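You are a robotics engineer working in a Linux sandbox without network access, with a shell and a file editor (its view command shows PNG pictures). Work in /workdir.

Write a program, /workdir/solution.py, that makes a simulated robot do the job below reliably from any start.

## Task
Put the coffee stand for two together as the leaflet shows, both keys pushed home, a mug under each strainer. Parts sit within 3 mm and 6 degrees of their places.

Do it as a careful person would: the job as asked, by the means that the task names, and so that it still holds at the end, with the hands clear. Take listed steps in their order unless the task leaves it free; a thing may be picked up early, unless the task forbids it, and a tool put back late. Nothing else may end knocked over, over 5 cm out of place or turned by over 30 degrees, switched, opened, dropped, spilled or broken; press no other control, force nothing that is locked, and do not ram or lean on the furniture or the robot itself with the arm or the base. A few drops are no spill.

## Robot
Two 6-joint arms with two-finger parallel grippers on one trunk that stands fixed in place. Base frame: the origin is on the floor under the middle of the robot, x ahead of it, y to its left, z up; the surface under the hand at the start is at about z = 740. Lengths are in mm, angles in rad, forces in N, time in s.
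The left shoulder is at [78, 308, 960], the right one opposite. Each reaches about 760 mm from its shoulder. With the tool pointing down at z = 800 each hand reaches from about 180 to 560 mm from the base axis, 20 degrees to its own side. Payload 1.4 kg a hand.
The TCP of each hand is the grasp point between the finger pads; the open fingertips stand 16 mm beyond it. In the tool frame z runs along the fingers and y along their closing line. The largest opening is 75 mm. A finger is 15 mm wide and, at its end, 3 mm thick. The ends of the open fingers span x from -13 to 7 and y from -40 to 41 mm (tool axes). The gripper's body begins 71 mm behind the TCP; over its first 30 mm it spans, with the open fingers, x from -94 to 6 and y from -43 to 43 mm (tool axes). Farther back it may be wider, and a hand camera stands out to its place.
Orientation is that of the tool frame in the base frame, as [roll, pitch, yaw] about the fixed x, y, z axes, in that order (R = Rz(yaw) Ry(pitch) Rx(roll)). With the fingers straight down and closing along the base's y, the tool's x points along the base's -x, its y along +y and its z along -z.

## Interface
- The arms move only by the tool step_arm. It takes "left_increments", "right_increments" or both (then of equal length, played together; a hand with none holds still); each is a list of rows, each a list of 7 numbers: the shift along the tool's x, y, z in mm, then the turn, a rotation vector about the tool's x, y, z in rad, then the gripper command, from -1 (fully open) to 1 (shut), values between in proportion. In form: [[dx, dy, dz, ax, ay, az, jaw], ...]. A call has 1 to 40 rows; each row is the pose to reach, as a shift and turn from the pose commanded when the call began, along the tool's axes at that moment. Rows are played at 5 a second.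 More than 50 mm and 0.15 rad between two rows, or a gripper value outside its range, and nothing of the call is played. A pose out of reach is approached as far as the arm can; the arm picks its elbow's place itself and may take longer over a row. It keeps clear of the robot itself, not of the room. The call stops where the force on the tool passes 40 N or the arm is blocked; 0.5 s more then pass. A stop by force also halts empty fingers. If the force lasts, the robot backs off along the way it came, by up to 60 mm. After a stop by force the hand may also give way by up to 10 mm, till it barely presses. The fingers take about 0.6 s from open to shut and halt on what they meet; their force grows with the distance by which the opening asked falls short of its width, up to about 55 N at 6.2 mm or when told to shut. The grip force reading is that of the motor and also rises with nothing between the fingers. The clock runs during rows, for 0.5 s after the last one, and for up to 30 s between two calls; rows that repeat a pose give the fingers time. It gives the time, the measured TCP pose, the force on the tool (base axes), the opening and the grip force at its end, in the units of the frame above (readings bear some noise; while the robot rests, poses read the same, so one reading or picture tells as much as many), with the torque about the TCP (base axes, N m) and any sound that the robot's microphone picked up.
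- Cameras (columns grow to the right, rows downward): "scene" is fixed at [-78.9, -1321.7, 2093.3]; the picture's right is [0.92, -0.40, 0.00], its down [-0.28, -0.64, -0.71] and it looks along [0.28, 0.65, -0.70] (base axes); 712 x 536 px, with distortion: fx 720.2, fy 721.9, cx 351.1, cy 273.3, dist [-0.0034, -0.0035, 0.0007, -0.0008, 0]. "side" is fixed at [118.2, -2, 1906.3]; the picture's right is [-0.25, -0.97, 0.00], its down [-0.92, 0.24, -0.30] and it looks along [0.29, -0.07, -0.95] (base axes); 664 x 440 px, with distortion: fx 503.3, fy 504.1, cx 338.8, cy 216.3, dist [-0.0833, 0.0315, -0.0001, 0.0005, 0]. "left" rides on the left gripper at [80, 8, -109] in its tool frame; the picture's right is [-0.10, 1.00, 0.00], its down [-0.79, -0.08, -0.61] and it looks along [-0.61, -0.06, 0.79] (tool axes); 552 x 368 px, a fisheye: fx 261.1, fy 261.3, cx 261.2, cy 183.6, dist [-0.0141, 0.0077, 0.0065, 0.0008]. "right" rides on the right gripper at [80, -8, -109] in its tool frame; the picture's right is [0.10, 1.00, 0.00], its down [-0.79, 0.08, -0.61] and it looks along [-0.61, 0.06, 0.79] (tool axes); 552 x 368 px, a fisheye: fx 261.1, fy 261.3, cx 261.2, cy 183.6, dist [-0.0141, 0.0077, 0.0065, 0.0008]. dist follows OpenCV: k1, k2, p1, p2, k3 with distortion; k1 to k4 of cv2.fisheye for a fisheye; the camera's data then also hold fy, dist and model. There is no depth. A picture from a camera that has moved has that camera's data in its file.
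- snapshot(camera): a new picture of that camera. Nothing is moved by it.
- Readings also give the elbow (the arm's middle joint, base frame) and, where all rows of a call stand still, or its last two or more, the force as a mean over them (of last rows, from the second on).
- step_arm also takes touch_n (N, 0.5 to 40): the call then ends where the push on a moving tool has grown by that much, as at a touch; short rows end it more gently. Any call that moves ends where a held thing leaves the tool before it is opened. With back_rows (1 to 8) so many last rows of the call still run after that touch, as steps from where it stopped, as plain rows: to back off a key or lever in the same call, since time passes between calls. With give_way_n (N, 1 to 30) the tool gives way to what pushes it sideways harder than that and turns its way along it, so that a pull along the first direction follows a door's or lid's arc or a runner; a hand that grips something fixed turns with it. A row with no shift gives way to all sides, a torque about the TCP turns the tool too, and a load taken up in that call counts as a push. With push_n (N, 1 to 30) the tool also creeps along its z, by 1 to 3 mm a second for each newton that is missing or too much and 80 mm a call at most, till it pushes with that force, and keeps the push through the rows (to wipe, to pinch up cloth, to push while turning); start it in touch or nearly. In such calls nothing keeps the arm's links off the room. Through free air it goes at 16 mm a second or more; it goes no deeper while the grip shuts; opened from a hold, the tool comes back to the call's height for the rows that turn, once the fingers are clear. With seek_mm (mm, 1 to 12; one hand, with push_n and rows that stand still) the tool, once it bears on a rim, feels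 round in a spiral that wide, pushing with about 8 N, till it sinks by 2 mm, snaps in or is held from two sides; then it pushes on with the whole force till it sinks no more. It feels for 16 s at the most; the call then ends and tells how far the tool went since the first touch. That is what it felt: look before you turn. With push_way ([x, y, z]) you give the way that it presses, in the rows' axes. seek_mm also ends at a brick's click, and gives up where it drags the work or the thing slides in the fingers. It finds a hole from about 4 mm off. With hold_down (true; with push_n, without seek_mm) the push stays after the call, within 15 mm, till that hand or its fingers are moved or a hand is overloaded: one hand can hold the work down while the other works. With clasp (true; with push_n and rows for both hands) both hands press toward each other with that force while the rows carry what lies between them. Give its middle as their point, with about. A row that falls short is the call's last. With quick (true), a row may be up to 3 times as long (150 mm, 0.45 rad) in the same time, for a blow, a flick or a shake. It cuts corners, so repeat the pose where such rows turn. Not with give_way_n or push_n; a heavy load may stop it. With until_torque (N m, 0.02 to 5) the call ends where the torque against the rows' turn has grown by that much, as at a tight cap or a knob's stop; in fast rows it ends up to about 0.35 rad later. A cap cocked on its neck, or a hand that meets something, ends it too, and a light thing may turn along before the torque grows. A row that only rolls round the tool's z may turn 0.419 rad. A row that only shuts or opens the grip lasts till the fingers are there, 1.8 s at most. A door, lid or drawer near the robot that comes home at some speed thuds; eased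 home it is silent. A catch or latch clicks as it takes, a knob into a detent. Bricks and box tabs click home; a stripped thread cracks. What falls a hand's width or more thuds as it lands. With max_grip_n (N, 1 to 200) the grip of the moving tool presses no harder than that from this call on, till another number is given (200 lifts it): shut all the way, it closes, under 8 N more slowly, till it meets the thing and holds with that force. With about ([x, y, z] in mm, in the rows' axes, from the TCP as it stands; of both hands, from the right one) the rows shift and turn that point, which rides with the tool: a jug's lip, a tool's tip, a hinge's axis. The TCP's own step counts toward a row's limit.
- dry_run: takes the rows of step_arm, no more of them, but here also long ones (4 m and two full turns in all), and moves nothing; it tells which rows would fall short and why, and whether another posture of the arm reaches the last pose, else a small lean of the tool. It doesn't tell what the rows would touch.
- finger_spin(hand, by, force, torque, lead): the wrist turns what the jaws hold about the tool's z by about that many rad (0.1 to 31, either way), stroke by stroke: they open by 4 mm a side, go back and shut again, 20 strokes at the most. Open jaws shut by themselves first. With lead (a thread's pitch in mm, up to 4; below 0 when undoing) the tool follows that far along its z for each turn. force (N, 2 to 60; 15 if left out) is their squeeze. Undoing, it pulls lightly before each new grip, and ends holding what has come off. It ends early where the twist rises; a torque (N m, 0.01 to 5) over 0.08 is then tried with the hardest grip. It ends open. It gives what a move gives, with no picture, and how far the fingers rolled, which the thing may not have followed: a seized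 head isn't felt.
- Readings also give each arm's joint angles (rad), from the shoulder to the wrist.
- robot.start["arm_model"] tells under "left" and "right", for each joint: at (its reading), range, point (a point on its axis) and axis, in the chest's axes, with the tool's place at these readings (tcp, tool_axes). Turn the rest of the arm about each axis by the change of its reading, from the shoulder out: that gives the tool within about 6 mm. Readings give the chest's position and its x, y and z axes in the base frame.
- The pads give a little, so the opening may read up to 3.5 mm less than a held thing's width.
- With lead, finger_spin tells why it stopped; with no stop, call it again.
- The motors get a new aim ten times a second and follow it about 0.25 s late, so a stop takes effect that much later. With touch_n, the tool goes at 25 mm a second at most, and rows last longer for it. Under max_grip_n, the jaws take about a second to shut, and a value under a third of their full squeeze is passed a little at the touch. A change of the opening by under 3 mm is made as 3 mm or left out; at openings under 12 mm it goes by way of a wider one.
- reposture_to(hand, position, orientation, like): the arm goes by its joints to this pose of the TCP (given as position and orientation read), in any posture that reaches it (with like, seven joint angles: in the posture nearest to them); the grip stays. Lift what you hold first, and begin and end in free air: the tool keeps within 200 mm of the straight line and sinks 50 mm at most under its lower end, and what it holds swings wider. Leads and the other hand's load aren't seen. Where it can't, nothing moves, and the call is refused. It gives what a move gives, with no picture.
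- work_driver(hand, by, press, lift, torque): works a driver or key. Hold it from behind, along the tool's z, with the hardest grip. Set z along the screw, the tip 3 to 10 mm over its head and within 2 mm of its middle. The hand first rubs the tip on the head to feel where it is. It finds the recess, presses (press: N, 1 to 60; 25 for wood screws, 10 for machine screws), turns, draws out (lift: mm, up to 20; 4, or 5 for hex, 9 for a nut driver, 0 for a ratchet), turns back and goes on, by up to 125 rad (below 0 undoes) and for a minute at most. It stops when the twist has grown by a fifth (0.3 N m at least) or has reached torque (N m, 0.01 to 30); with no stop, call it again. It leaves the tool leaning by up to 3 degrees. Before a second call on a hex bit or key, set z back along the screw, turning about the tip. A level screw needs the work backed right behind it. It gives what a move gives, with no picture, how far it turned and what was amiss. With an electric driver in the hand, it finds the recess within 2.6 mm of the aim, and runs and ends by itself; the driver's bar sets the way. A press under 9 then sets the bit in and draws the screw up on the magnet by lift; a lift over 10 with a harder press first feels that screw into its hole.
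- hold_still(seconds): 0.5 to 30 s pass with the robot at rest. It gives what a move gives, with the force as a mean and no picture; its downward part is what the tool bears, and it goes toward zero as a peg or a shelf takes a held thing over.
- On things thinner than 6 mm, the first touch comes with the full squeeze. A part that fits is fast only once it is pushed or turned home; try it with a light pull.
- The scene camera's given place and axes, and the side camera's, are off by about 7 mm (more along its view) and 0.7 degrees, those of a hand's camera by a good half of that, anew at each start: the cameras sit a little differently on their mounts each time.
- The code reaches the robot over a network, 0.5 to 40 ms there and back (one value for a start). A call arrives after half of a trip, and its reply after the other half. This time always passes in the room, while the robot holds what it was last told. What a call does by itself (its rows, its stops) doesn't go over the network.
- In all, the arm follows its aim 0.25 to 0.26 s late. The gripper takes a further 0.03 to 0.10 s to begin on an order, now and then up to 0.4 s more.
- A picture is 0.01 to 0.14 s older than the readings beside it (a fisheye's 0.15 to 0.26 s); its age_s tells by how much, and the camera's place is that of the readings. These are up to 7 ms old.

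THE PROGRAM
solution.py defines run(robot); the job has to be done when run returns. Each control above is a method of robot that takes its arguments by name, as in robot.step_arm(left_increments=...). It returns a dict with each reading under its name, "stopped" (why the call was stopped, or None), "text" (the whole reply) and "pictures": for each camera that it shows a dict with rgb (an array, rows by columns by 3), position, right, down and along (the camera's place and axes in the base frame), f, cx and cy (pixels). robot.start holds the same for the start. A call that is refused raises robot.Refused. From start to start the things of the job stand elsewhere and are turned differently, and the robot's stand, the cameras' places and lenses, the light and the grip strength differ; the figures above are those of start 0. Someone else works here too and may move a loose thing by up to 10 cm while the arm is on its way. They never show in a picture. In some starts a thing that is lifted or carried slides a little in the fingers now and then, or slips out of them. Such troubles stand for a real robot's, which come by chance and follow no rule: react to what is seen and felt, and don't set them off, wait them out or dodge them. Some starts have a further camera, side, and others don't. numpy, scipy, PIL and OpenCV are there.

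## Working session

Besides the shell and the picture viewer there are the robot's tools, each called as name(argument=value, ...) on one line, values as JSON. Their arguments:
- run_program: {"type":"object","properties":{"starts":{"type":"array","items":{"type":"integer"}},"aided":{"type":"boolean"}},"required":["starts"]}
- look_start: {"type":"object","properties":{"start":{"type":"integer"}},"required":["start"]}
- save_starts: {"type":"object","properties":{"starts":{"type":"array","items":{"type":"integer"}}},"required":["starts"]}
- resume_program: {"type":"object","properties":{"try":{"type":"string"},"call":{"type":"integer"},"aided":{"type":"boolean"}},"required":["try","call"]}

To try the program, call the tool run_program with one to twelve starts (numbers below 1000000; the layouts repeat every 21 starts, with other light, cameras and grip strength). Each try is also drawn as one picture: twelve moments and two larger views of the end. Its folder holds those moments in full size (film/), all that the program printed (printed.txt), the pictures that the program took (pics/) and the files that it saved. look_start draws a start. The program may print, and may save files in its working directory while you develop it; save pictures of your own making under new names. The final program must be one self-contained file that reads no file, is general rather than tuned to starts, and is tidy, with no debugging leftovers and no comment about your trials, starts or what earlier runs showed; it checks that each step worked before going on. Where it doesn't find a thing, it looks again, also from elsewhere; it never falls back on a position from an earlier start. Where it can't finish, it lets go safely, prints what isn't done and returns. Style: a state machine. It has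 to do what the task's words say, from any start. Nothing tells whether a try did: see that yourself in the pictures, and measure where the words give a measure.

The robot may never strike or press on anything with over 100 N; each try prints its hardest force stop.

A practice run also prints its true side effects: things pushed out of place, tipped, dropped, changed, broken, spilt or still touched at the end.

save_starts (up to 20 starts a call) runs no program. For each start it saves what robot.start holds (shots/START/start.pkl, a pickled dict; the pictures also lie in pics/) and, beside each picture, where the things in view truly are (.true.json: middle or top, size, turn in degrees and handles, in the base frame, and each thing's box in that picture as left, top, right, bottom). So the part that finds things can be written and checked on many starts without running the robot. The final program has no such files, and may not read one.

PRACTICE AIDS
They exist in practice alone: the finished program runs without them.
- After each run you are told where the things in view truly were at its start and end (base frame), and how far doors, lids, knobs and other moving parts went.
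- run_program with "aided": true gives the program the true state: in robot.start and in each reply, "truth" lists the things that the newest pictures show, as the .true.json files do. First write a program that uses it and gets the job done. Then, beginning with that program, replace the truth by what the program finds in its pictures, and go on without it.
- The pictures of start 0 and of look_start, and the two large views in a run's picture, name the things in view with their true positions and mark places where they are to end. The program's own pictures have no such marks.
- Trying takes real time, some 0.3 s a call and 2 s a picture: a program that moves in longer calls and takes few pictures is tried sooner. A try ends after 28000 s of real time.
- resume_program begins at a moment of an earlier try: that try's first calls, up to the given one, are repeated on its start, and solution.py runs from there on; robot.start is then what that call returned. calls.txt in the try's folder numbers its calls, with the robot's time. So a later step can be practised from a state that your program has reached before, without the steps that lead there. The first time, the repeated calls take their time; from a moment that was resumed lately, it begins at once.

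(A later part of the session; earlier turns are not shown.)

```bash
cd /workdir; cat src/g_plan.py; cat dev/tail.py dev/common.py
```

```text
# ------------------------------------------------------------------------------------------------- planning

FAR = 30.0


class Scene:
    """What an arm has to keep clear of: the table, shapes at their poses, and balls."""

    def __init__(self, things, balls=()):
        self.shapes = [(thing.shape, thing.pose) for thing in things] + [(TRUNK, pose())]
        self.balls, self.floor, self.leeway = balls, TABLE, 0.0

    def clearance(self, balls):
        """The free room round each ball, as far as FAR."""
        centres, radii = balls[..., :3].reshape(-1, 3), balls[..., 3].ravel()
        room = np.minimum(centres[:, Z] - self.floor, FAR + radii)
        for shape, placed in self.shapes:
            corners, near = carry(placed, shape.corners), np.arange(len(centres))
            middle, half = (corners.max(0) + corners.min(0)) / 2, np.ptp(corners, axis=0) / 2
            for axis in (Y, X, Z):
                near = near[np.abs(centres[near, axis] - middle[axis]) < half[axis] + room[near]]
            room[near] = np.minimum(room[near], shape.distance(carry(inverse(placed), centres[near])))
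        if len(self.balls):
            room = np.minimum(room, (cdist(centres, self.balls[:, :3]) - self.balls[:, 3]).min(1))
        return (room - radii).reshape(balls.shape[:-1])


def posture_costs(linkage, scene, tools, in_hand):
    """How awkward poses of the tool are, by the room left to joints, fingers and arm; infinite where there is none."""
    angles, room = linkage.reach(tools)
    costs = np.full(len(tools), np.inf)
    good = np.flatnonzero(room > 0.05 - 0.035 * scene.leeway)
    for some in np.array_split(good, len(good) // 1000 + 1) if len(good) else ():
        balls = arm_balls(linkage.hand, angles[some], in_hand[some] if in_hand.ndim == 3 else in_hand)
        clearance = scene.clearance(place_balls(linkage.stance, balls))
        fingers, rest = clearance[:, :len(FINGER_BALLS)].min(1), clearance[:, len(FINGER_BALLS):].min(1)
        cost = 0.1 / room[some].clip(0.03) + 2 / fingers.clip(1, 7) + 10 / rest.clip(1, 25)
        costs[some] = np.where((fingers > 1.5 - scene.leeway) & (rest > 6 - 4 * scene.leeway), cost, np.inf)
    return costs


def route(limb, scene, goal, margin=22):
    """True joint angles, close together, from where the arm is to the goal, with the clearance at each; or None."""
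    linkage, in_hand = limb.linkage, limb.hand_and_load()

    def measure(angles):
        return scene.clearance(place_balls(linkage.stance, arm_balls(limb.hand, angles, in_hand))).min(-1)

    ends = np.array([linkage.true_angles, goal])
    tools, spare = forward(limb.hand, ends)[0], measure(ends)

    def wanted(angles):
        away = length(forward(limb.hand, angles)[0][:, None, :3, 3] - tools[:, :3, 3])
        return np.minimum((spare - 2 + 0.15 * away).min(1), margin)

    raised = flat(shift(*grid((0, -50, -110), (-50, 0, 50), (30, 70, 130, 200)))[:, None] @ tools)
    raised, room = backward(limb.hand, raised)
    nodes = loft(ends, raised[room > 0.1])
    pairs = nodes[RANDOM.integers(len(nodes), size=(2, 150))]
    mixed = pairs[0] + RANDOM.random((150, 6)) * (pairs[1] - pairs[0]) + RANDOM.normal(size=(150, 6)) * 0.25
    nodes = loft(nodes, mixed.clip(LOWEST + [0, 0.2, 0.5, 0.2, 0.3, 0.1], HIGHEST - [0, 0.2, 0.3, 0.2, 0.3, 0.1]))
    nodes = nodes[measure(nodes) > wanted(nodes)]
    travel = cdist(*[nodes * [450, 450, 350, 260, 220, 130]] * 2)
    weights, checked = travel + 30, {}
    while len(checked) < 400:
        _, parents = dijkstra(weights, indices=1, return_predecessors=True)
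        if parents[0] < 0:
            break
        legs, at = [], 0
        while at != 1:
            leg = at, parents[at]
            if leg not in checked:
                angles = np.linspace(*nodes[list(leg)], int(travel[leg] / 14) + 2)[1:]
                checked[leg] = angles, measure(angles)
                if (checked[leg][1] < wanted(angles)).any():
                    weights[leg] = weights[leg[::-1]] = np.inf
                    break
            legs.append(checked[leg])
            at = parents[at]
        else:
            return tuple(map(np.concatenate, zip(*legs)))
    return route(limb, scene, goal, 10) if margin > 10 else None


@dataclass
class Move:
    """A hand takes a part by a grasp to a goal: its seat, a stop on the way, or the other hand's grasp."""
    cost: float
    hand: str
    grasp: Grasps
    ending: str
    goal: np.ndarray
    taker: Grasps = None


def exit_costs(linkage, scene, tools, grasps):
    """For grasps at these poses: the cost of the first of the EXITS that is free, and which one that is."""
    costs, chosen = np.full(len(tools), np.inf), np.zeros(len(tools), int)
    for index, way in enumerate(EXITS):
        left = np.flatnonzero((costs > 2 + 0.1 * index) & grasps.exits[:, index])
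        worst = np.zeros(len(left))
        for share in (1, 0.6, 0.25):
            balls = hand_balls(linkage.hand, grasps.openings[left])
            worst = np.maximum(worst, posture_costs(linkage, scene, tools[left] @ pose(share * way), balls))
            better = worst + 0.1 * index < costs[left]
            left, worst = left[better], worst[better]
        costs[left], chosen[left] = worst + 0.1 * index, index
    return costs, chosen


def shortlist(costs, count):
    """Marks a varied choice of the cheaper ones among finite costs."""
    chosen = np.argsort(costs + RANDOM.exponential(2, costs.shape), None)[:count]
    return np.isin(np.arange(costs.size), chosen).reshape(costs.shape) & np.isfinite(costs)


class Planner:
    """Finds the first move of the cheapest chain that takes a part from where it is to one of some seats."""
    STOP, HAND_OVER = 2.5, 3.0

    def __init__(self, world, part, scene, avoided=()):
        self.world, self.part, self.kind, self.scene = world, part, part.kind, scene
        self.grasps = self.kind.grasps
        holder = world.holder(part)
        if holder:
            self.grasps += replace(holder.grasp, tools=inverse(part.frame.local))[None]
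            self.taking = np.full((2, len(self.grasps)), np.inf)
            self.taking[HANDS.index(holder.hand), -1] = 0
        else:
            self.taking = self.costs(part.pose[None], (0, 0, world.lift(part)))[0]
        for hand, tool in avoided:
            distance, angle = apart(self.grasps.tools, tool)
            self.taking[HANDS.index(hand), (distance < 15) & (angle < 20)] += 2

    def costs(self, placements, way, wanted=True):
        """For each placement, hand and grasp: the cost of coming in open and of leaving along a way, or back."""
        result = np.full((len(placements), 2, len(self.grasps)), np.inf, np.float32)
        for side, hand in enumerate(HANDS):
            linkage = self.world.limbs[hand].linkage
            place, index = np.nonzero(np.broadcast_to(wanted, result.shape)[:, side])
            tools = placements[place] @ self.grasps.tools[index]
            ways, worst = np.broadcast_to(way, (len(placements), 3))[place], np.zeros(len(place))
            left = np.flatnonzero(linkage.reach(tools)[1] > 0)
            for share in (0, 1, 0.4) if np.any(way) else (0,):
                balls = hand_balls(hand, (self.grasps.widths if share else self.grasps.openings)[index[left]])
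                cost = posture_costs(linkage, self.scene, pose(share * ways[left]) @ tools[left], balls)
                worst[left] = np.maximum(worst[left], cost)
                left = left[np.isfinite(cost)]
            leaving = exit_costs(linkage, self.scene, tools[left], self.grasps[index[left]])[0]
            result[place[left], side, index[left]] = np.maximum(worst[left], leaving)
        return result + np.float32(self.grasps.costs)

    def cheapest(self, costs, goals, ending):
        total = costs + self.taking
        goal, side, grasp = np.unravel_index(total.argmin(), total.shape)
        return Move(total.min(), HANDS[side], self.grasps[grasp], ending, goals[goal])

    def plan(self, seats, stops, stop_first=False):
        """The first move, or None. Stops are places where the part can be put down and taken anew."""
        twins = self.kind.twins[:1] if len(self.kind.twins) > 2 else self.kind.twins
        seats = flat(seats[:, None] @ self.kind.twins)
        ways = seats[:, :3, :3] @ self.kind.entry
        direct = self.costs(seats, ways, shortlist(self.taking, 300 if len(twins) < len(self.kind.twins) else 9999))
        best = self.cheapest(direct + (np.inf if stop_first else 0), seats, "seat")
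        if best.cost > self.taking.min() + self.STOP + 3.5:
            some = slice(None, None, len(self.kind.twins) // len(twins))
            to_go = self.costs(seats[some], ways[some]).min(0)
            if not stop_first:
                best = min(best, self.hand_over(to_go), key=lambda move: move.cost)
            for extra in (0, 250) if len(stops) and np.isfinite(to_go).any() else ():
                wanted = shortlist(self.taking, 70) | shortlist(to_go, 70) | shortlist(np.zeros(to_go.shape), extra)
                stopping, onward = self.costs(stops, (0, 0, self.world.lift(self.part)), wanted), to_go
                for _ in range(3):
                    via = stopping + (stopping + onward).min((1, 2))[:, None, None] + self.STOP
                    onward = np.minimum(onward, via.min(0))
                best = min(best, self.cheapest(via, stops, "stop"), key=lambda move: move.cost)
                if np.isfinite(best.cost):
                    break
        return best if np.isfinite(best.cost) else None

    def hand_over(self, to_go):
        """The cheapest move that passes the part, in the air, to a hand that has this cost still to go."""
        best, grasps = Move(np.inf, "", None, "hand", None), self.grasps
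        spots = shift(*grid((300, 380), (-110, 0, 110), (1000, 1080)))
        goals = spots[RANDOM.integers(len(spots), size=300)] @ pose(axes=Rotation.random(300, RANDOM).as_matrix())
        goals = goals @ pose(-self.kind.shape.middle)
        goals = goals[self.scene.clearance(place_balls(goals, self.kind.shape.skin)).min(1) > 25]
        for side, hand in enumerate(HANDS):
            givers, takers = (np.flatnonzero(shortlist(costs, 40)) for costs in (self.taking[side], to_go[1 - side]))
            if not len(givers) or not len(takers):
                continue
            giving = place_balls(grasps.tools[givers], hand_balls(hand, grasps.openings[givers]))
            taking = place_balls(grasps.tools[takers], hand_balls(OTHER[hand], grasps.openings[takers]))
            gaps = np.array([gap_between(balls, taking) for balls in giving])
            wanted = np.zeros(to_go.shape, bool)
            wanted[side, givers], wanted[1 - side, takers] = gaps.max(1) > 10, gaps.max(0) > 10
            costs = self.costs(goals, (0, 0, 0), wanted)
            total = ((costs[:, side] + self.taking[side])[:, givers, None] + self.HAND_OVER
                     + (costs[:, 1 - side] + to_go[1 - side])[:, None, takers]
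                     + np.where(gaps > 10, 20 / gaps.clip(1, 40), np.inf))
            for index in np.argsort(total, None)[:200]:
                goal, giver, taker = np.unravel_index(index, total.shape)
                move = Move(total.flat[index], hand, grasps[givers[giver]], "hand", goals[goal], grasps[takers[taker]])
                if move.cost < best.cost and self.arms_apart(move):
                    best = move
        return best

    def arms_apart(self, move):
        """Whether the arms keep clear of each other while the one comes in for a part and the other leaves it."""
        def balls(hand, grasp, share):
            linkage = self.world.limbs[hand].linkage
            angles = linkage.reach(move.goal @ grasp.tools @ pose(share * EXITS[grasp.exits.argmax()]))[0]
            return place_balls(linkage.stance, arm_balls(hand, angles, hand_balls(hand, grasp.openings)))

        for first, second in ((0, 0), (0, 0.5), (0, 1), (0.5, 0), (1, 0)):
            giving, taking = balls(move.hand, move.grasp, first), balls(OTHER[move.hand], move.taker, second)
            rest = len(FINGER_BALLS)
            if gap_between(giving, taking) < 10 or gap_between(giving[rest:], taking[rest:]) < 30:
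                return False
        return True


def gap_between(balls, others):
    """The least gap between some balls and each stack of others."""
    gaps = cdist(others[..., :3].reshape(-1, 3), balls[:, :3]) - balls[:, 3]
    return (gaps.min(1).reshape(others.shape[:-1]) - others[..., 3]).min(-1)


def vantages(world, hand, scene, points, beside=None):
    """Poses of the tool, best first, from which its camera shows some points; if asked, across another's view."""
    limb, middle, size = world.limbs[hand], points.mean(0), length(np.ptp(points, axis=0))
    yaw, pitch, roll, way = grid(np.arange(0, 360, 20), (0, 20, 40, 60, 80), (-90, -45, 0, 45, 90), (50, 100, 160, 230))
    tools = pointing(middle, yaw, pitch, roll) @ shift(-35, 0, -way)
    in_hand = hand_balls(hand, 75.0) + [0, 0, 0, 12]
    costs = posture_costs(limb.linkage, scene, tools, in_hand) + np.abs(way - 50 - size / 4) / 60
    eyes = (tools @ limb.camera.local)[:, :3, 3]
    sights = unit(eyes - middle)
    costs += 2 * np.abs(sights[:, Z] - (0.8 if beside is None else 0.5)) + RANDOM.random(len(costs)) * 0.7
    if beside is not None:
        costs += 4 * np.abs(sights @ unit(beside - middle)) ** 2
    best = np.argsort(costs)[:min(60, np.isfinite(costs).sum())]
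    shapes = [(thing.shape, thing.pose) for thing in world.present()]
    blockers, points = Blockers(shapes, world.limbs[OTHER[hand]].balls()), RANDOM.permutation(points)[:60]
    hidden = np.array([blockers.hide(eyes[index], points + 25 * sights[index]).mean() for index in best])
    return tools[best[np.argsort(costs[best] + 5 * hidden)]]


# ===== development tail (not part of the final program) =====
import os, pickle, sys, time, traceback
os.environ.setdefault("OMP_NUM_THREADS", "1")
np.set_printoptions(precision=1, suppress=True, linewidth=170)
_G = globals()
_SH = {id(v): k for k, v in _G.items() if isinstance(v, Shape)}
_SH.update({id(f): ("F", i) for i, f in enumerate(FINGERS)})

class _P(pickle.Pickler):
    def persistent_id(self, o):
        if isinstance(o, type) and _G.get(o.__name__) is o and o.__module__ == Shape.__module__: return ("cls", o.__name__)
        if isinstance(o, Shape): return ("shape", _SH[id(o)])
        if isinstance(o, Kind): return ("kind", o.name)
        if isinstance(o, Spy): return ("robot",)
class _U(pickle.Unpickler):
    robot = None
    def persistent_load(self, p):
        if p[0] == "cls": return _G[p[1]]
        if p[0] == "shape": return _G[p[1]] if isinstance(p[1], str) else FINGERS[p[1][1]]
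        if p[0] == "kind": return KINDS[p[1]]
        return self.robot
def load_state(f, robot=None):
    u = _U(open(f, "rb")); u.robot = robot; return u.load()

_LOG = None
def log(*a):
    global _LOG
    _LOG = _LOG or open("log.txt", "a"); print(*a, file=_LOG, flush=True)

class Spy:
    def __init__(s, robot, n=0):
        s.r, s.n, s.start, s.Refused, s.clock, s.truth, s.calls = robot, n, robot.start, robot.Refused, 0, {}, open("calls.pkl", "ab")
    def __getattr__(s, name):
        def f(**k):
            r = getattr(s.r, name)(**k); s.n += 1; s.last = r; s.clock = r.get("clock", s.clock)
            if name == "step_arm":
                h = "left" if "left_increments" in k else "right"; rows = np.array(k[h + "_increments"])
                odd = r["stopped"] or "as far as" in r["text"] or "sound" in r["text"] or "hear" in r["text"] or len(k) > 1
                log(f"  #{s.n} {s.clock:.1f} {h[0]} n{len(rows)} d{rows[-1,:3]} p{np.array(r[h+'_position'])} F{np.array(r[h+'_contact_force'])} g{r[h+'_finger_gap']} {r[h+'_gripper_force']}", {a: b for a, b in k.items() if "incr" not in a} or "", ("\n!! " + str(r["stopped"]) + " | " + " ".join(l for l in r["text"].splitlines() if not l.startswith(("left_", "right_", "chest", "clock")))) if odd else "")
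            pickle.dump((s.n, name, k, {a: b for a, b in r.items() if a != "pictures"}), s.calls); s.calls.flush()
            return r
        return f

_NAMES = {'stand base': 'base', 'top board': 'board', 'wooden key': 'key', 'painted crest': 'crest', 'drip dish': 'dish', 'blue enamel mug': 'mug', 'strainer cone': 'strainer', 'stand post': 'post'}
def draw(world, view, sc=2):
    im = cv2.resize(np.ascontiguousarray((255 * (view.rgb / 230).clip(0, 1) ** .7).astype('uint8')[..., ::-1]), None, fx=sc, fy=sc, interpolation=cv2.INTER_CUBIC)
    bl = world.blockers(view.frame); C = inverse(view.frame.pose)
    for t in [t for t in world.present() if t.shape.clear] + [t for t in view.fits if t.name == "finger"]:
        e = visible_edges(view, t.shape, C @ t.pose, bl(t), 3); u = view.pixels(carry(C @ t.pose, e.points)); f = view.fits.get(t)
        col = (255, 255, 0) if f is None else (0, 255, 0) if f.quality > GOOD_FIT else (255, 0, 255)
        for a in u: cv2.circle(im, tuple(np.round(((a + .5) * sc - .5) * 16).astype(int)), 7, col, -1, cv2.LINE_AA, 4)
        if f and len(u): cv2.putText(im, f'{f.quality:.2f}', tuple((u.mean(0) * sc).astype(int)), 0, .45, (0, 255, 255), 1)
    return im
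def degs(t): return np.r_[t[:3], np.degrees(t[3:])]

_look, _enter, _plan = Assembly.look, Assembly.enter, Assembly.plan
def _dlook(self, camera, *a, **k):
    w = self.world; before = {t: (t.status, t.pose) for t in w.things}; b0 = self.base.pose; t0 = time.time()
    os.makedirs("ck", exist_ok=True); os.makedirs("ov", exist_ok=True)
    if DUMP: _P(open(f"ck/look{self.robot.n + 1 + (camera in HANDS):04d}.pkl", "wb")).dump((self, camera))
    view = _look(self, camera, *a, **k)
    if DUMP: pickle.dump(self.robot.last["pictures"][camera], open(f"ck/pic{self.robot.n:04d}.pkl", "wb"))
    txt = " ".join(f"{t.name[:3]}:{f.quality:.2f}/{f.points}" for t, f in view.fits.items())
    chg = " ".join(f"{t.name}:{before[t][0]}>{t.status}" if before[t][0] != t.status else f"{t.name}~{apart(inverse(b0) @ before[t][1], inverse(self.base.pose) @ t.pose)[0]:.0f}" for t in w.things if before[t][0] != t.status or t.status != "missing" and apart(inverse(b0) @ before[t][1], inverse(self.base.pose) @ t.pose)[0] > 4)
    log(f"LOOK #{self.robot.n} {camera} {time.time() - t0:.1f}s", txt, "|", chg)
    p = self.part
    if p is not None and p.status != "missing":
        rel = inverse(self.base.pose) @ p.pose; rows = adjoint(inverse(p.pose)) @ (p.frame.jacobian() - self.base.frame.jacobian())
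        line = f"     {p.name} {p.status} in base {degs(to_twist(rel))} sd {np.array2string(degs(np.sqrt(np.diag(w.belief.about(rows)))), precision=2)}"
        if p.status == "held": line += f" off grasp {degs(to_twist(inverse(w.holder(p).grasp.tools) @ inverse(p.frame.local)))}"
        log(line)
    tr = self.robot.last.get("truth"); tr = tr if isinstance(tr, list) else (tr or {}).get("things", [])
    for t in tr:
        if _NAMES.get(t["name"]) == "base": self.robot.truth["base"] = t
    if p is not None and p.status != "missing" and "base" in self.robot.truth:
        b = self.robot.truth["base"]; B = pose([*b["centre"][:2], 740]) @ turn(Z, b["yaw"])
        if B[:3, 1] @ self.base.pose[:3, 1] < 0: B = B @ turn(Z, 180)
        mine = carry(inverse(self.base.pose) @ p.pose, [p.shape.middle])[0]
        c = [(carry(inverse(B), [t["centre"]])[0], t) for t in tr if _NAMES.get(t["name"]) == p.name]
        if c:
            at, t = min(c, key=lambda e: length(e[0] - mine))
            log(f"     TRUTH {at} yaw {(t['yaw'] - b['yaw'] + 180) % 360 - 180} tilt {t['tilt']} est-truth {mine - at} base {b['centre'][:2]} {b['yaw']}")
    cv2.imwrite(f"ov/{self.robot.n:04d}.jpg", draw(w, view), [1, 88])
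    return view
def _denter(self, state):
    os.makedirs("ck", exist_ok=True)
    _P(open(f"ck/{self.robot.n:04d}_{state.__name__}.pkl", "wb")).dump((self, state.__name__))
    log(f"STATE #{self.robot.n} t={self.robot.clock:.0f} real={time.time() - _T0:.0f} {state.__name__} {self.part.name if self.part else ''}")
    if STOP_AT and STOP_AT(self, state.__name__): return None
    try: return _enter(self, state)
    except Trouble as e: log("TROUBLE", e); raise
def _dplan(self, part, *a, **k):
    t0 = time.time(); m = _plan(self, part, *a, **k)
    log(f"PLAN {part.name} {time.time() - t0:.1f}s", m and f"{m.hand} w{m.grasp.widths:.0f} tcp{m.grasp.tools[:3, 3]} z{np.array2string(m.grasp.tools[:3, 2], precision=2)} > {m.ending} {m.goal[:3, 3]} cost {m.cost:.1f}")
    return m
Assembly.look, Assembly.enter, Assembly.plan = _dlook, _denter, _dplan
RESUME, STOP_AT, DUMP, EXPERIMENT, _T0 = None, None, True, None, time.time()

def run(robot):
    try:
        if RESUME:
            spy = Spy(robot, int(os.path.basename(RESUME)[:4])); machine, state = load_state(RESUME, spy)
            for a in machine.arms.values(): a.__dict__.setdefault("goal", None)
            if "left_position" in robot.start: machine.world.read(robot.start)
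            if EXPERIMENT: return EXPERIMENT(machine)
            machine.run(getattr(machine, state))
        else: Assembly(Spy(robot)).run()
    except Exception:
        log(traceback.format_exc()); print(traceback.format_exc()[-100:])
    log(f"END real={time.time() - _T0:.0f}")
START = int(os.getcwd().split("start")[-1]) if "start" in os.getcwd() else -1
def skip(*names):
    global STEPS
    STEPS = tuple(s for s in STEPS if s[0] not in names) + tuple(s for s in STEPS if s[0] in names)
def limit(seconds, troubles=6):
    global STOP_AT
    Assembly.PATIENCE = troubles
    STOP_AT = lambda m, s: time.time() - _T0 > seconds
import glob,json,pickle,time,sys,os
np.set_printoptions(precision=2, suppress=True, linewidth=170)
NAMES={'stand base':'base','top board':'board','wooden key':'key','painted crest':'crest','drip dish':'dish','blue enamel mug':'mug','strainer cone':'strainer','stand post':'post'}
SH=dict(base=BASE,board=BOARD,key=KEY,crest=CREST,dish=DISH,mug=MUG,strainer=STRAINER,post=POST)
def truthpose(t):
    k=NAMES[t['name']];c=np.array(t['centre'],float);R=turn(Z,t['yaw'])
    if k=='post' and t['tilt']>45: R=R@turn(Y,-90);return k,pose(c)@R@shift(z=-117)
    p=(pose(c)@R@pose(-np.array({'mug':[11,0,0],'strainer':[0,-22,0]}.get(k,[0,0,0]))));p[2,3]=t['foot_top_z'][0]
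    return k,p
def truth(i):
    th={}
    for f in glob.glob(f'/workdir/shots/{i}/pics/*.true.json'):
        for t in json.load(open(f))['things']: th[(t['name'],tuple(t['centre']))]=t
    out=[truthpose(t) for k,t in sorted(th.items()) if k[0] in NAMES]
    if 'base' not in dict(out):
        c=dict(out)['crest'];out.append(('base',c@shift(-85,-380,-4)@turn(Z,-90)))
    return out
def bright(rgb,sc=2): return cv2.resize(np.ascontiguousarray((255*(rgb/230).clip(0,1)**.7).astype('uint8')[...,::-1]),None,fx=sc,fy=sc,interpolation=cv2.INTER_CUBIC)
def overlay(world,view,fits,sc=2,things=None):
    im=bright(view.rgb,sc);bl=world.blockers(view.frame);C=inverse(view.frame.pose)
    for t in things or fits:
        e=visible_edges(view,t.shape,C@t.pose,bl(t),3);u=view.pixels(carry(C@t.pose,e.points));f=fits.get(t);col=(255,255,0) if f is None else (0,255,0) if f.quality>GOOD_FIT else (255,0,255)
        for a in u: cv2.circle(im,tuple(np.round(((a+.5)*sc-.5)*16).astype(int)),7,col,-1,cv2.LINE_AA,4)
        if f and len(u): cv2.putText(im,f'{f.quality:.2f}',tuple((u.mean(0)*sc).astype(int)),0,.45,(0,255,255),1)
    return im
def sheet(ims,cols,f='/workdir/tmp/a.png'):
    ims=[cv2.resize(i,ims[0].shape[1::-1]) for i in ims]
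    while len(ims)%cols: ims.append(ims[0]*0)
    cv2.imwrite(f,np.vstack([np.hstack(ims[i:i+cols]) for i in range(0,len(ims),cols)]))
def deg(t): return np.r_[t[:3],np.degrees(t[3:])]
def true_world(i):
    w,B=_true_world(i);fill(w.used,loft(*[t.points for t in w.present()]),1);return w,B
def _true_world(i):
    s=pickle.load(open(f'/workdir/shots/{i}/start.pkl','rb'));w=World(s);tr=truth(i);B=dict(tr)['base']
    def add(k,sh,M,st='loose'): t=w.add(k,sh);t.put(st,M,spread(.3,.1));return t
    for k,M in tr: add(k,SH[k],M,'fixed' if k=='base' else 'loose')
    add('battens',BATTENS,B,'fixed');add('leaflet',LEAFLET,B@shift(0,250,5),'fixed')
    a,b=[t.pose for t in w.named('strainer')];add('rack',RACK,pose((a[:3,3]+b[:3,3])/2-[0,0,27],a[:3,:3]),'fixed')
    add('holder',HOLDER,dict(tr)['crest']@shift(z=-4),'fixed')
    q=carry(inverse(B),np.c_[PLAN.reshape(-1,2),np.zeros(PLAN.size//2)]);w.table=((abs(q[:,0])<700)&(q[:,1]>-350)&(q[:,1]<500)).reshape(PLAN.shape[:2]).astype('uint8')
    return w,B
def tooltxt(w,hand,T):
    a,r=w.limbs[hand].linkage.reach(T);return f'p{np.degrees(np.arccos(-T[2,2])):.0f}r{r:.2f}'
def ballname(b,n):
    nf=len(FINGER_BALLS)
    return 'fing%.0f'%FINGER_BALLS[b,2] if b<nf else 'palm' if b<nf+12 else 'motor' if b<nf+15 else 'stalk' if b<nf+19 else 'cam' if b==nf+19 else 'upper' if b<n-10 else 'fore' if b<n-3 else 'wrist'
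def why(w,p,placed,way,top=4,things=None,G=None):
    G=G or p.kind.grasps;things=things or [t for t in w.present() if t is not p];sc=Scene(things);out=[]
    for hand in HANDS:
        L=w.limbs[hand].linkage;st=[(0,0),(1,0),(.4,0)]
        T=np.array([pose(s*np.array(way,float))@placed@G.tools@shift(z=-b) for s,b in st]);A,R=L.reach(T)
        ok=np.flatnonzero(R.min(0)>0.05)
        if not len(ok): print('   ',hand,'no IK, best room %.2f'%R.min(0).max(),R[:,R.min(0).argmax()]);continue
        Bs=np.array([place_balls(L.stance,arm_balls(hand,A[k,ok],hand_balls(hand,(G.widths if s else G.openings)[ok]))) for k,(s,b) in enumerate(st)])
        C=sc.clearance(Bs);C[...,:len(FINGER_BALLS)]-=1.5;C[...,len(FINGER_BALLS):]-=6
        for j in np.argsort(-C.min((0,2)))[:top]:
            k,b=np.unravel_index(C[:,j].argmin(),C[:,j].shape);ball=Bs[k,j,b]
            d={t.name:t.shape.distance(carry(inverse(t.pose),ball[None,:3]))[0] for t in things};d['table']=ball[2]-TABLE;d['trunk']=TRUNK.distance(ball[None,:3])[0]
            print('   ',hand,len(ok),'w%.0f'%G.widths[ok[j]],'tcp',G.tools[ok[j],:3,3].round(),'z',T[0,ok[j],:3,2].round(2),'J',np.degrees(A[0,ok[j]]).round(),'room %.2f'%R[:,ok[j]].min(),'clear %.1f'%C[k,j,b],st[k],ballname(b,C.shape[-1]),min(d,key=d.get))
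def advance(w,B,upto):
    for name,seats in STEPS:
        if name==upto: return B@seats
        if name in os.environ.get('SKIP',''): continue
        for p,s in zip(w.named(name),B@seats): p.put('fitted',s,spread(.3,.1))
def calls(f):
    f=open(f,'rb')
    while True:
        try: yield pickle.load(f)
        except EOFError: return
def rundir(a):
    r=str(a).split('_');return glob.glob(f'/workdir/runs/{int(r[0]):03d}_start{r[1] if len(r)>1 else "*"}')[0]
def at_look(run,n):
    d=rundir(run);m,cam=load_state(f'{d}/ck/look{n:04d}.pkl');pic=pickle.load(open(f'{d}/ck/pic{n:04d}.pkl','rb'))
    for k,name,a,r in calls(d+'/calls.pkl'):
        if k==n-1 and cam in HANDS: m.world.read(r)
    return m,View(pic,m.world.cameras[cam]),cam
```

```bash
cd /workdir; cat src/b_shapes.py | sed -n 95,270p; cat dev/t_plan.py; cat dev/t_ins.py dev/t_held.py
```

```text
        points = points[np.unique(np.round(points / 12), axis=0, return_index=True)[1]]
        return np.c_[points, np.zeros(len(points))]

    @cached_property
    def body(self):
        """Some points inside the first solid, whose colour the shape goes by."""
        points = RANDOM.uniform(self.solids[0].min(0), self.solids[0].max(0), (2000, 3))
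        return points[self.distance(points) < -0.5][:40]

    def distance(self, points):
        """The signed distance of points from the shape; it errs on the short side."""
        def beyond(planes):
            return (points @ planes[:, :3].T + planes[:, 3]).max(-1)

        result = np.min([beyond(planes) for planes in self.faces], 0)
        for bore in self.bores:
            result = np.maximum(result, -beyond(bore.faces))
        return result

    def hides(self, eye, points, swell):
        """Which points the shape, grown by swell, hides from the eye."""
        def passage(planes, growth):
            speed = (points - eye) @ planes[:, :3].T
            share = (growth - planes[:, :3] @ eye - planes[:, 3]) / np.where(speed == 0, 1e-12, speed)
            return np.where(speed < 0, share, 0).max(1), np.where(speed >= 0, share, 1).min(1)

        hidden = np.zeros(len(points), bool)
        gaps = [passage(bore.faces, -swell) for bore in self.bores]
        for planes in self.faces:
            enters, leaves = passage(planes, swell)
            blocked = enters < leaves
            for opens, closes in gaps:
                blocked &= (opens > enters) | (closes < leaves)
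            hidden |= blocked
        return hidden


@dataclass
class Edges:
    points: np.ndarray
    steps: np.ndarray
    first: np.ndarray
    second: np.ndarray

    def __getitem__(self, chosen):
        return Edges(*(values[chosen] for values in vars(self).values()))

    def __len__(self):
        return len(self.points)

    def moved(self, by):
        axes = by[:3, :3].T
        return Edges(carry(by, self.points), self.steps @ axes, self.first @ axes, self.second @ axes)

    @staticmethod
    def joined(parts):
        return Edges(*map(np.concatenate, zip(*[vars(part).values() for part in parts])))


# Colours against the table's, in logarithms (brightness, red to green, green to blue): in glare, in shade, scatter.
COLOURS = {
    "table": ((0.5, -0.05, -0.08), (-0.9, 0.09, 0.13), 0.03),
    "teak": ((-0.1, 0.14, -0.1), (-1.0, 0.34, 0.25), 0.045),
    "rosewood": ((-0.3, 0.1, -0.29), (-1.0, 0.55, -0.16), 0.05),
    "ebony": ((-0.7, 0.02, -0.26), (-1.6, 0.15, -0.08), 0.06),
    "clay": ((-0.1, 0.2, -0.15), (-1.1, 0.68, 0.4), 0.1),
    "red": ((-0.2, 0.65, -0.1), (-0.6, 1.15, 0.65), 0.16),
    "blue": ((-0.3, -0.2, -0.58), (-0.7, -0.7, -1.0), 0.1),
    "white": ((0.8, -0.17, -0.32), (-0.1, -0.12, -0.24), 0.04),
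    "grey": ((-0.6, -0.18, -0.34), (-1.8, -0.17, -0.33), 0.04),
}

SIDES = (-1, 1)
CUP_X, POST_X, CREST_Y = 56.0, 125.0, 42.5
BASE = Shape(
    "rosewood", [box((-155, 155), (-70, 70), (0, 33))],
    [Bore(circle(36.5, 33, side * CUP_X), (0, 0, -5), through=False) for side in SIDES]
    + [Bore(oblong(6.3, 15.4, 33, side * POST_X), (0, 0, -21), through=False) for side in SIDES])
BOARD = Shape(
    "teak", [box((-105, 105), (-55, 55), (0, 14)), box((-158, 158), (-26, 26), (0, 14))],
    [Bore(circle(37, 14, side * CUP_X), (0, 0, -14)) for side in SIDES]
    + [Bore(oblong(6.5, 15.5, 14, side * POST_X), (0, 0, -14)) for side in SIDES]
    + [Bore(oblong(10.5, 4.3, 14, 0, CREST_Y), (0, 0, -14))])
POST = Shape(
    "teak", [box((-9, 9), (-25, 25), (20, 195)), loft(oblong(5, 14, 0), oblong(6, 15, 1.7), oblong(6, 15, 20)),
             loft(oblong(6, 15, 195), oblong(6, 15, 231), oblong(4.2, 13, 234))],
    [Bore(np.array([[6, -4.3, 209], [6, 4.3, 209], [6, 4.3, 223], [6, -4.3, 223]]), (-12, 0, 0))])
KEY = Shape(
    "ebony", [box((-24, -8), (-9, 9), (0, 20)),
              loft(box((-8, 15.5), (-4, 4), (0, 12)), box([24], (-2.2, 2.2), (0, 7.3)))])
CREST = Shape(
    "red", [loft(*[box((-x, x), (-4, 4), [z]) for x, z in ((40, 16), (40, 38.7), (26, 56.5), (2, 64))]),
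            box((-10, 10), (-4, 4), (0, 16))])
DISH = Shape("clay", [loft(circle(33.6, 0), circle(35, 16))], [Bore(circle(31.5, 16), (0, 0, -12), through=False)])
MUG_HANDLE = [ball((x, 0, z), 2.8) for x, z in ((27, 51), (43.2, 49.5), (47, 42.8), (46, 22.2), (27, 13.8))]
MUG = Shape(
    "blue", [loft(circle(28, 0), circle(28, 60)), loft(*map(circle, (28.1, 28.4, 28, 27.1), (59.8, 60.6, 61.4, 62))),
             *map(loft, MUG_HANDLE, MUG_HANDLE[1:])],
    [Bore(circle(25, 62), (0, 0, -59), through=False)])
STRAINER = Shape(
    "white", [loft(circle(42, 75), circle(42, 78.4)), rod((0, -52, 84), (0, -86, 84), 6, 16)],
    [Bore(circle(31.6, 78.4), (0, 0, -3.4), through=False)],
    [loft(*[circle(r, z, corners=20) for r, z in ((33, 75), (28, 45), (19, 18), (7, 0))])])
RACK = Shape(
    "table", [], [Bore(circle(37, 102, side * 47.5), (0, 0, -12)) for side in SIDES],
    [box((-98, 98), (-47, 47), (90, 102)), box((-98, -86), (-47, 47), (0, 90)), box((86, 98), (-47, 47), (0, 90))])
HOLDER = Shape("table", [], [], [box((-45, 45), (5, 15), (0, 20)), box((-45, 45), (-15, -5), (0, 20)),
                                 box((-56, 56), (-15, 15), (0, 3.5))])
BATTENS = Shape("table", [], [], [box(x, (105, 205), (0, 11.5)) for x in ((-105, -95), (-18, 18), (95, 105))])
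LEAFLET = Shape("white", [carry(turn(X, 60), box((-210, 210), (0, 297), (-2, 0)))])
TRUNK = Shape("grey", [], [], [box((-80, 165), (-425, 425), (790, 875)), rod((-50, 0, 865), (-50, 0, 1900), 45),
                               *[rod(waist - [0, 0, 95], waist + [0, 0, 30], 55) for waist in WAIST.values()]])

# A finger as cross-sections along the tool's z: z, its span in x, and its span outward from the pad.
FINGER = np.array([[15.9, -5.1, 5.5, 0.5, 3.3], [9, -9.5, 6.3, 0.1, 4.2], [0, -18.8, 5.9, 0.5, 5.7],
                   [-18, -32.8, 7, 1.1, 9.1], [-38, -50.6, 6.9, 2.3, 18], [-50, -70, 7, 3, 22.7],
                   [-62, -90, 7, 2, 24.5]])
FINGERS = [Shape("grey", [loft(*[box(row[1:3], side * row[3:], row[:1]) for row in FINGER[k:k + 2]])
                          for k in range(len(FINGER) - 1)]) for side in SIDES]
PALM = Shape("grey", [box((-94, 8), (-50, 50), (-95, -57))])


def string(start, end, radius, count):
    """Balls (x, y, z, radius) in a row."""
    centres = np.linspace(start, end, count, axis=-2)
    return np.concatenate([centres, np.full(centres.shape[:-1] + (1,), float(radius))], -1)


def finger_balls(side):
    rows = []
    for z, count in ((14.5, 3), (9, 4), (2, 4), (-7, 4), (-18, 4), (-32, 4), (-46, 4), (-62, 4)):
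        low, high, thick = (np.interp(-z, -FINGER[:, 0], FINGER[:, k]) for k in (1, 2, 4))
        radius, low, high = thick / 2, min(low, -7), max(high, 7)
        rows.append(string([low + radius, side * radius, z], [high - radius, side * radius, z], radius, count))
    return loft(*rows)


FINGER_BALLS = loft(*map(finger_balls, SIDES))
HAND_BALLS = loft(
    *[string([x, -28, -86], [x, 28, -86], 17, 4) for x in (-78, -44, -10)],
    string([-44, 0, -112], [-44, 0, -170], 33, 3), string([0, 0, -115], [60, 0, -117], 8, 4))
CAMERA_BALL = {"left": [86, 8, -117, 18], "right": [86, -8, -117, 18]}


def hand_balls(hand, gap):
    """The gripper, for each opening, as balls in the tool's frame; its fingers come first."""
    balls = loft(FINGER_BALLS, HAND_BALLS, CAMERA_BALL[hand])
    outward = np.zeros_like(balls)
    outward[:len(FINGER_BALLS), Y] = np.sign(FINGER_BALLS[:, Y]) / 2
    return balls + np.multiply.outer(gap, outward)


def link_balls(points, directions):
    """The arm from its shoulder to its wrist as balls, given the joints' points and axes."""
    shoulder, elbow, pitch, wrist = np.moveaxis(points[..., 1:5, :], -2, 0)
    across, up = directions[..., 1, :], directions[..., 4, :]
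    knuckle = elbow + 0.057 * (pitch - elbow) + 0.231 * np.cross(pitch - elbow, across)
    return np.concatenate([string(0.35 * shoulder + 0.65 * elbow, elbow, 42, 4), string(knuckle, pitch, 37, 7),
                           string(wrist, wrist + 70 * up, 40, 3)], -2)


def place_balls(poses, balls):
    centres = carry(poses, balls[..., :3])
    return np.concatenate([centres, np.broadcast_to(balls[..., 3:], centres.shape[:-1] + (1,))], -1)


def arm_balls(hand, angles, in_hand):
    """The balls that ride with the tool, then those of the links, at these joint angles."""
    tool, points, directions = forward(hand, angles)
    return np.concatenate([place_balls(tool, in_hand), link_balls(points, directions)], -2)
exec(open('/workdir/dev/lib.py').read())
t0=time.time()
for k in KINDS.values(): print(k.name,len(k.grasps),'%.0fs'%(time.time()-t0),end='; ')
print()
def show(m,p): return f' {m.hand[0]}{m.grasp.widths:.0f}:{tooltxt(w,m.hand,p.pose@m.grasp.tools)}>{m.ending}:{tooltxt(w,m.hand,m.goal@m.grasp.tools)}({m.cost:.1f})'
for i in (map(int,sys.argv[1:]) if sys.argv[1:] else range(20)):
    w,B=true_world(i);t0=time.time();txt=''
    for name,seats in STEPS:
        seats=list(B@seats)
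        if name=='post':
            p=w.named('board')[0];bs=B@dict(STEPS)['board']
            for n in range(3):
                now=Scene([t for t in w.present() if t is not p]);later=Scene([t for t in w.present() if t is not p and t.name!='post']);later.shapes+=[(POST,s) for s in seats]
                m=Planner(w,p,later).plan(bs,w.stops(p))
                if m and m.cost<6: break
                P=Planner(w,p,now);P.scene=later;m2=P.plan(bs,w.stops(p),True)
                if not m2 or (m and m2.cost>m.cost): break
                txt+='\n   early:'+show(m2,p);p.put('loose',m2.goal,spread(.3,.1))
        txt+=f'\n   {name}:';t1=time.time()
        while seats:
            parts=[t for t in w.named(name) if t.status=='loose'];opts=[]
            def plan(p):
                sc=Scene([t for t in w.present() if t is not p]);P=Planner(w,p,sc);return P.plan(np.array(seats),w.stops(p)),P
            for p in sorted(parts,key=lambda p:min(length(p.pose[:3,3]-a) for a in WAIST.values())):
                m,P=plan(p)
                if m: break
            for n in range(5):
                if m is None: txt+=f' FAIL(take {P.taking.min():.1f})';break
                txt+=show(m,p)
                for l in w.limbs.values(): l.held=None
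                if m.ending=='seat': break
                if m.ending=='stop': p.put('loose',m.goal,spread(.3,.1))
                else:
                    l=w.limbs[OTHER[m.hand]];l.held=p;l.grasp=m.taker;l.linkage.angles=l.linkage.reach(m.goal@m.taker.tools)[0];p.put('held',inverse(m.taker.tools),spread(.3,.1),l.linkage)
                m,P=plan(p)
            for l in w.limbs.values(): l.held=None
            j=0 if m is None else int(np.argmin([apart(s,m.goal)[0] for s in seats]))
            p.put('fitted',seats.pop(j),spread(.3,.1));txt+=' |'
        txt+=' %.0fs'%(time.time()-t1)
    print(i,'%.0fs'%(time.time()-t0),txt,flush=True)
# t_ins.py run:from:to ... : error of the held part to its goal at each call (seat's axes), through looks
exec(open('/workdir/dev/lib.py').read())
np.set_printoptions(precision=1,suppress=True,linewidth=200)
for a in sys.argv[1:]:
    r,n0,n1=a.split(':');d=rundir(r);n0,n1=int(n0),int(n1);ck={}
    for f in sorted(glob.glob(d+'/ck/[0-9]*.pkl'),key=os.path.getmtime): ck[int(os.path.basename(f)[:4])]=f
    m=None
    for k,name,arg,rep in calls(d+'/calls.pkl'):
        if k<n0: continue
        if k>n1: break
        st=''
        if k in ck: m,st=load_state(ck[k])
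        elif m and name=='step_arm': m.world.read(rep)
        if not m or not m.part or m.part.status!='held' or not m.move or m.move.ending!='seat': continue
        h=m.move.hand;p=m.part;G=m.goal()@p.frame.local;nose=pose((24,0,4)) if p.name=='key' else pose();S=m.place(m.seat)
        e=deg(to_twist(inverse(G@nose)@p.pose@nose)).reshape(2,3)@G[:3,:3].T@S[:3,:3]
        if name=='step_arm' or st: print(k,str(e.ravel()).replace('  ',' '),'F',np.array(rep.get(h+'_contact_force',[0,0,0]))@S[:3,:3],st)
# t_held.py run part [max] : refit looks at held parts with the current code, est - truth in the base's frame
exec(open('/workdir/dev/lib.py').read())
import re
np.set_printoptions(precision=1,suppress=True)
run,name=int(sys.argv[1]),sys.argv[2];mx=int(sys.argv[3]) if len(sys.argv)>3 else 6;E=[]
for d in sorted(glob.glob(f'/workdir/runs/{run:03d}_*')):
    T=open(d+'/log.txt').read();r=f"{run}_{d.split('start')[1]}";row=[]
    for g in list(re.finditer(r'LOOK #(\d+) (left|right).*\n +'+name+r' held.*\n +TRUTH \[(.*?)\].*est-truth \[(.*?)\]',T))[:mx]:
        m,v,cam=at_look(r,int(g[1]));w=m.world;p=m.part;fits=w.observe(v,[t for t in w.present() if t.shape.clear])
        mid=p.shape.middle*[1,1,1] if name!='mug' else [11,0,31]
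        e=carry(inverse(m.base.pose)@p.pose,[mid])[0]-np.fromstring(g[3],sep=' ');E.append(e)
        row.append(f"{g[1]}{'' if cam==w.holder(p).hand else '*'} q{fits[p].quality if p in fits else 0:.2f} {e}")
    if row: print(r,' | '.join(row).replace('  ',' ').replace('[ ','['),flush=True)
E=np.array(E);print('rms',np.sqrt((E**2).mean(0)),'median',np.median(abs(E),0))
```

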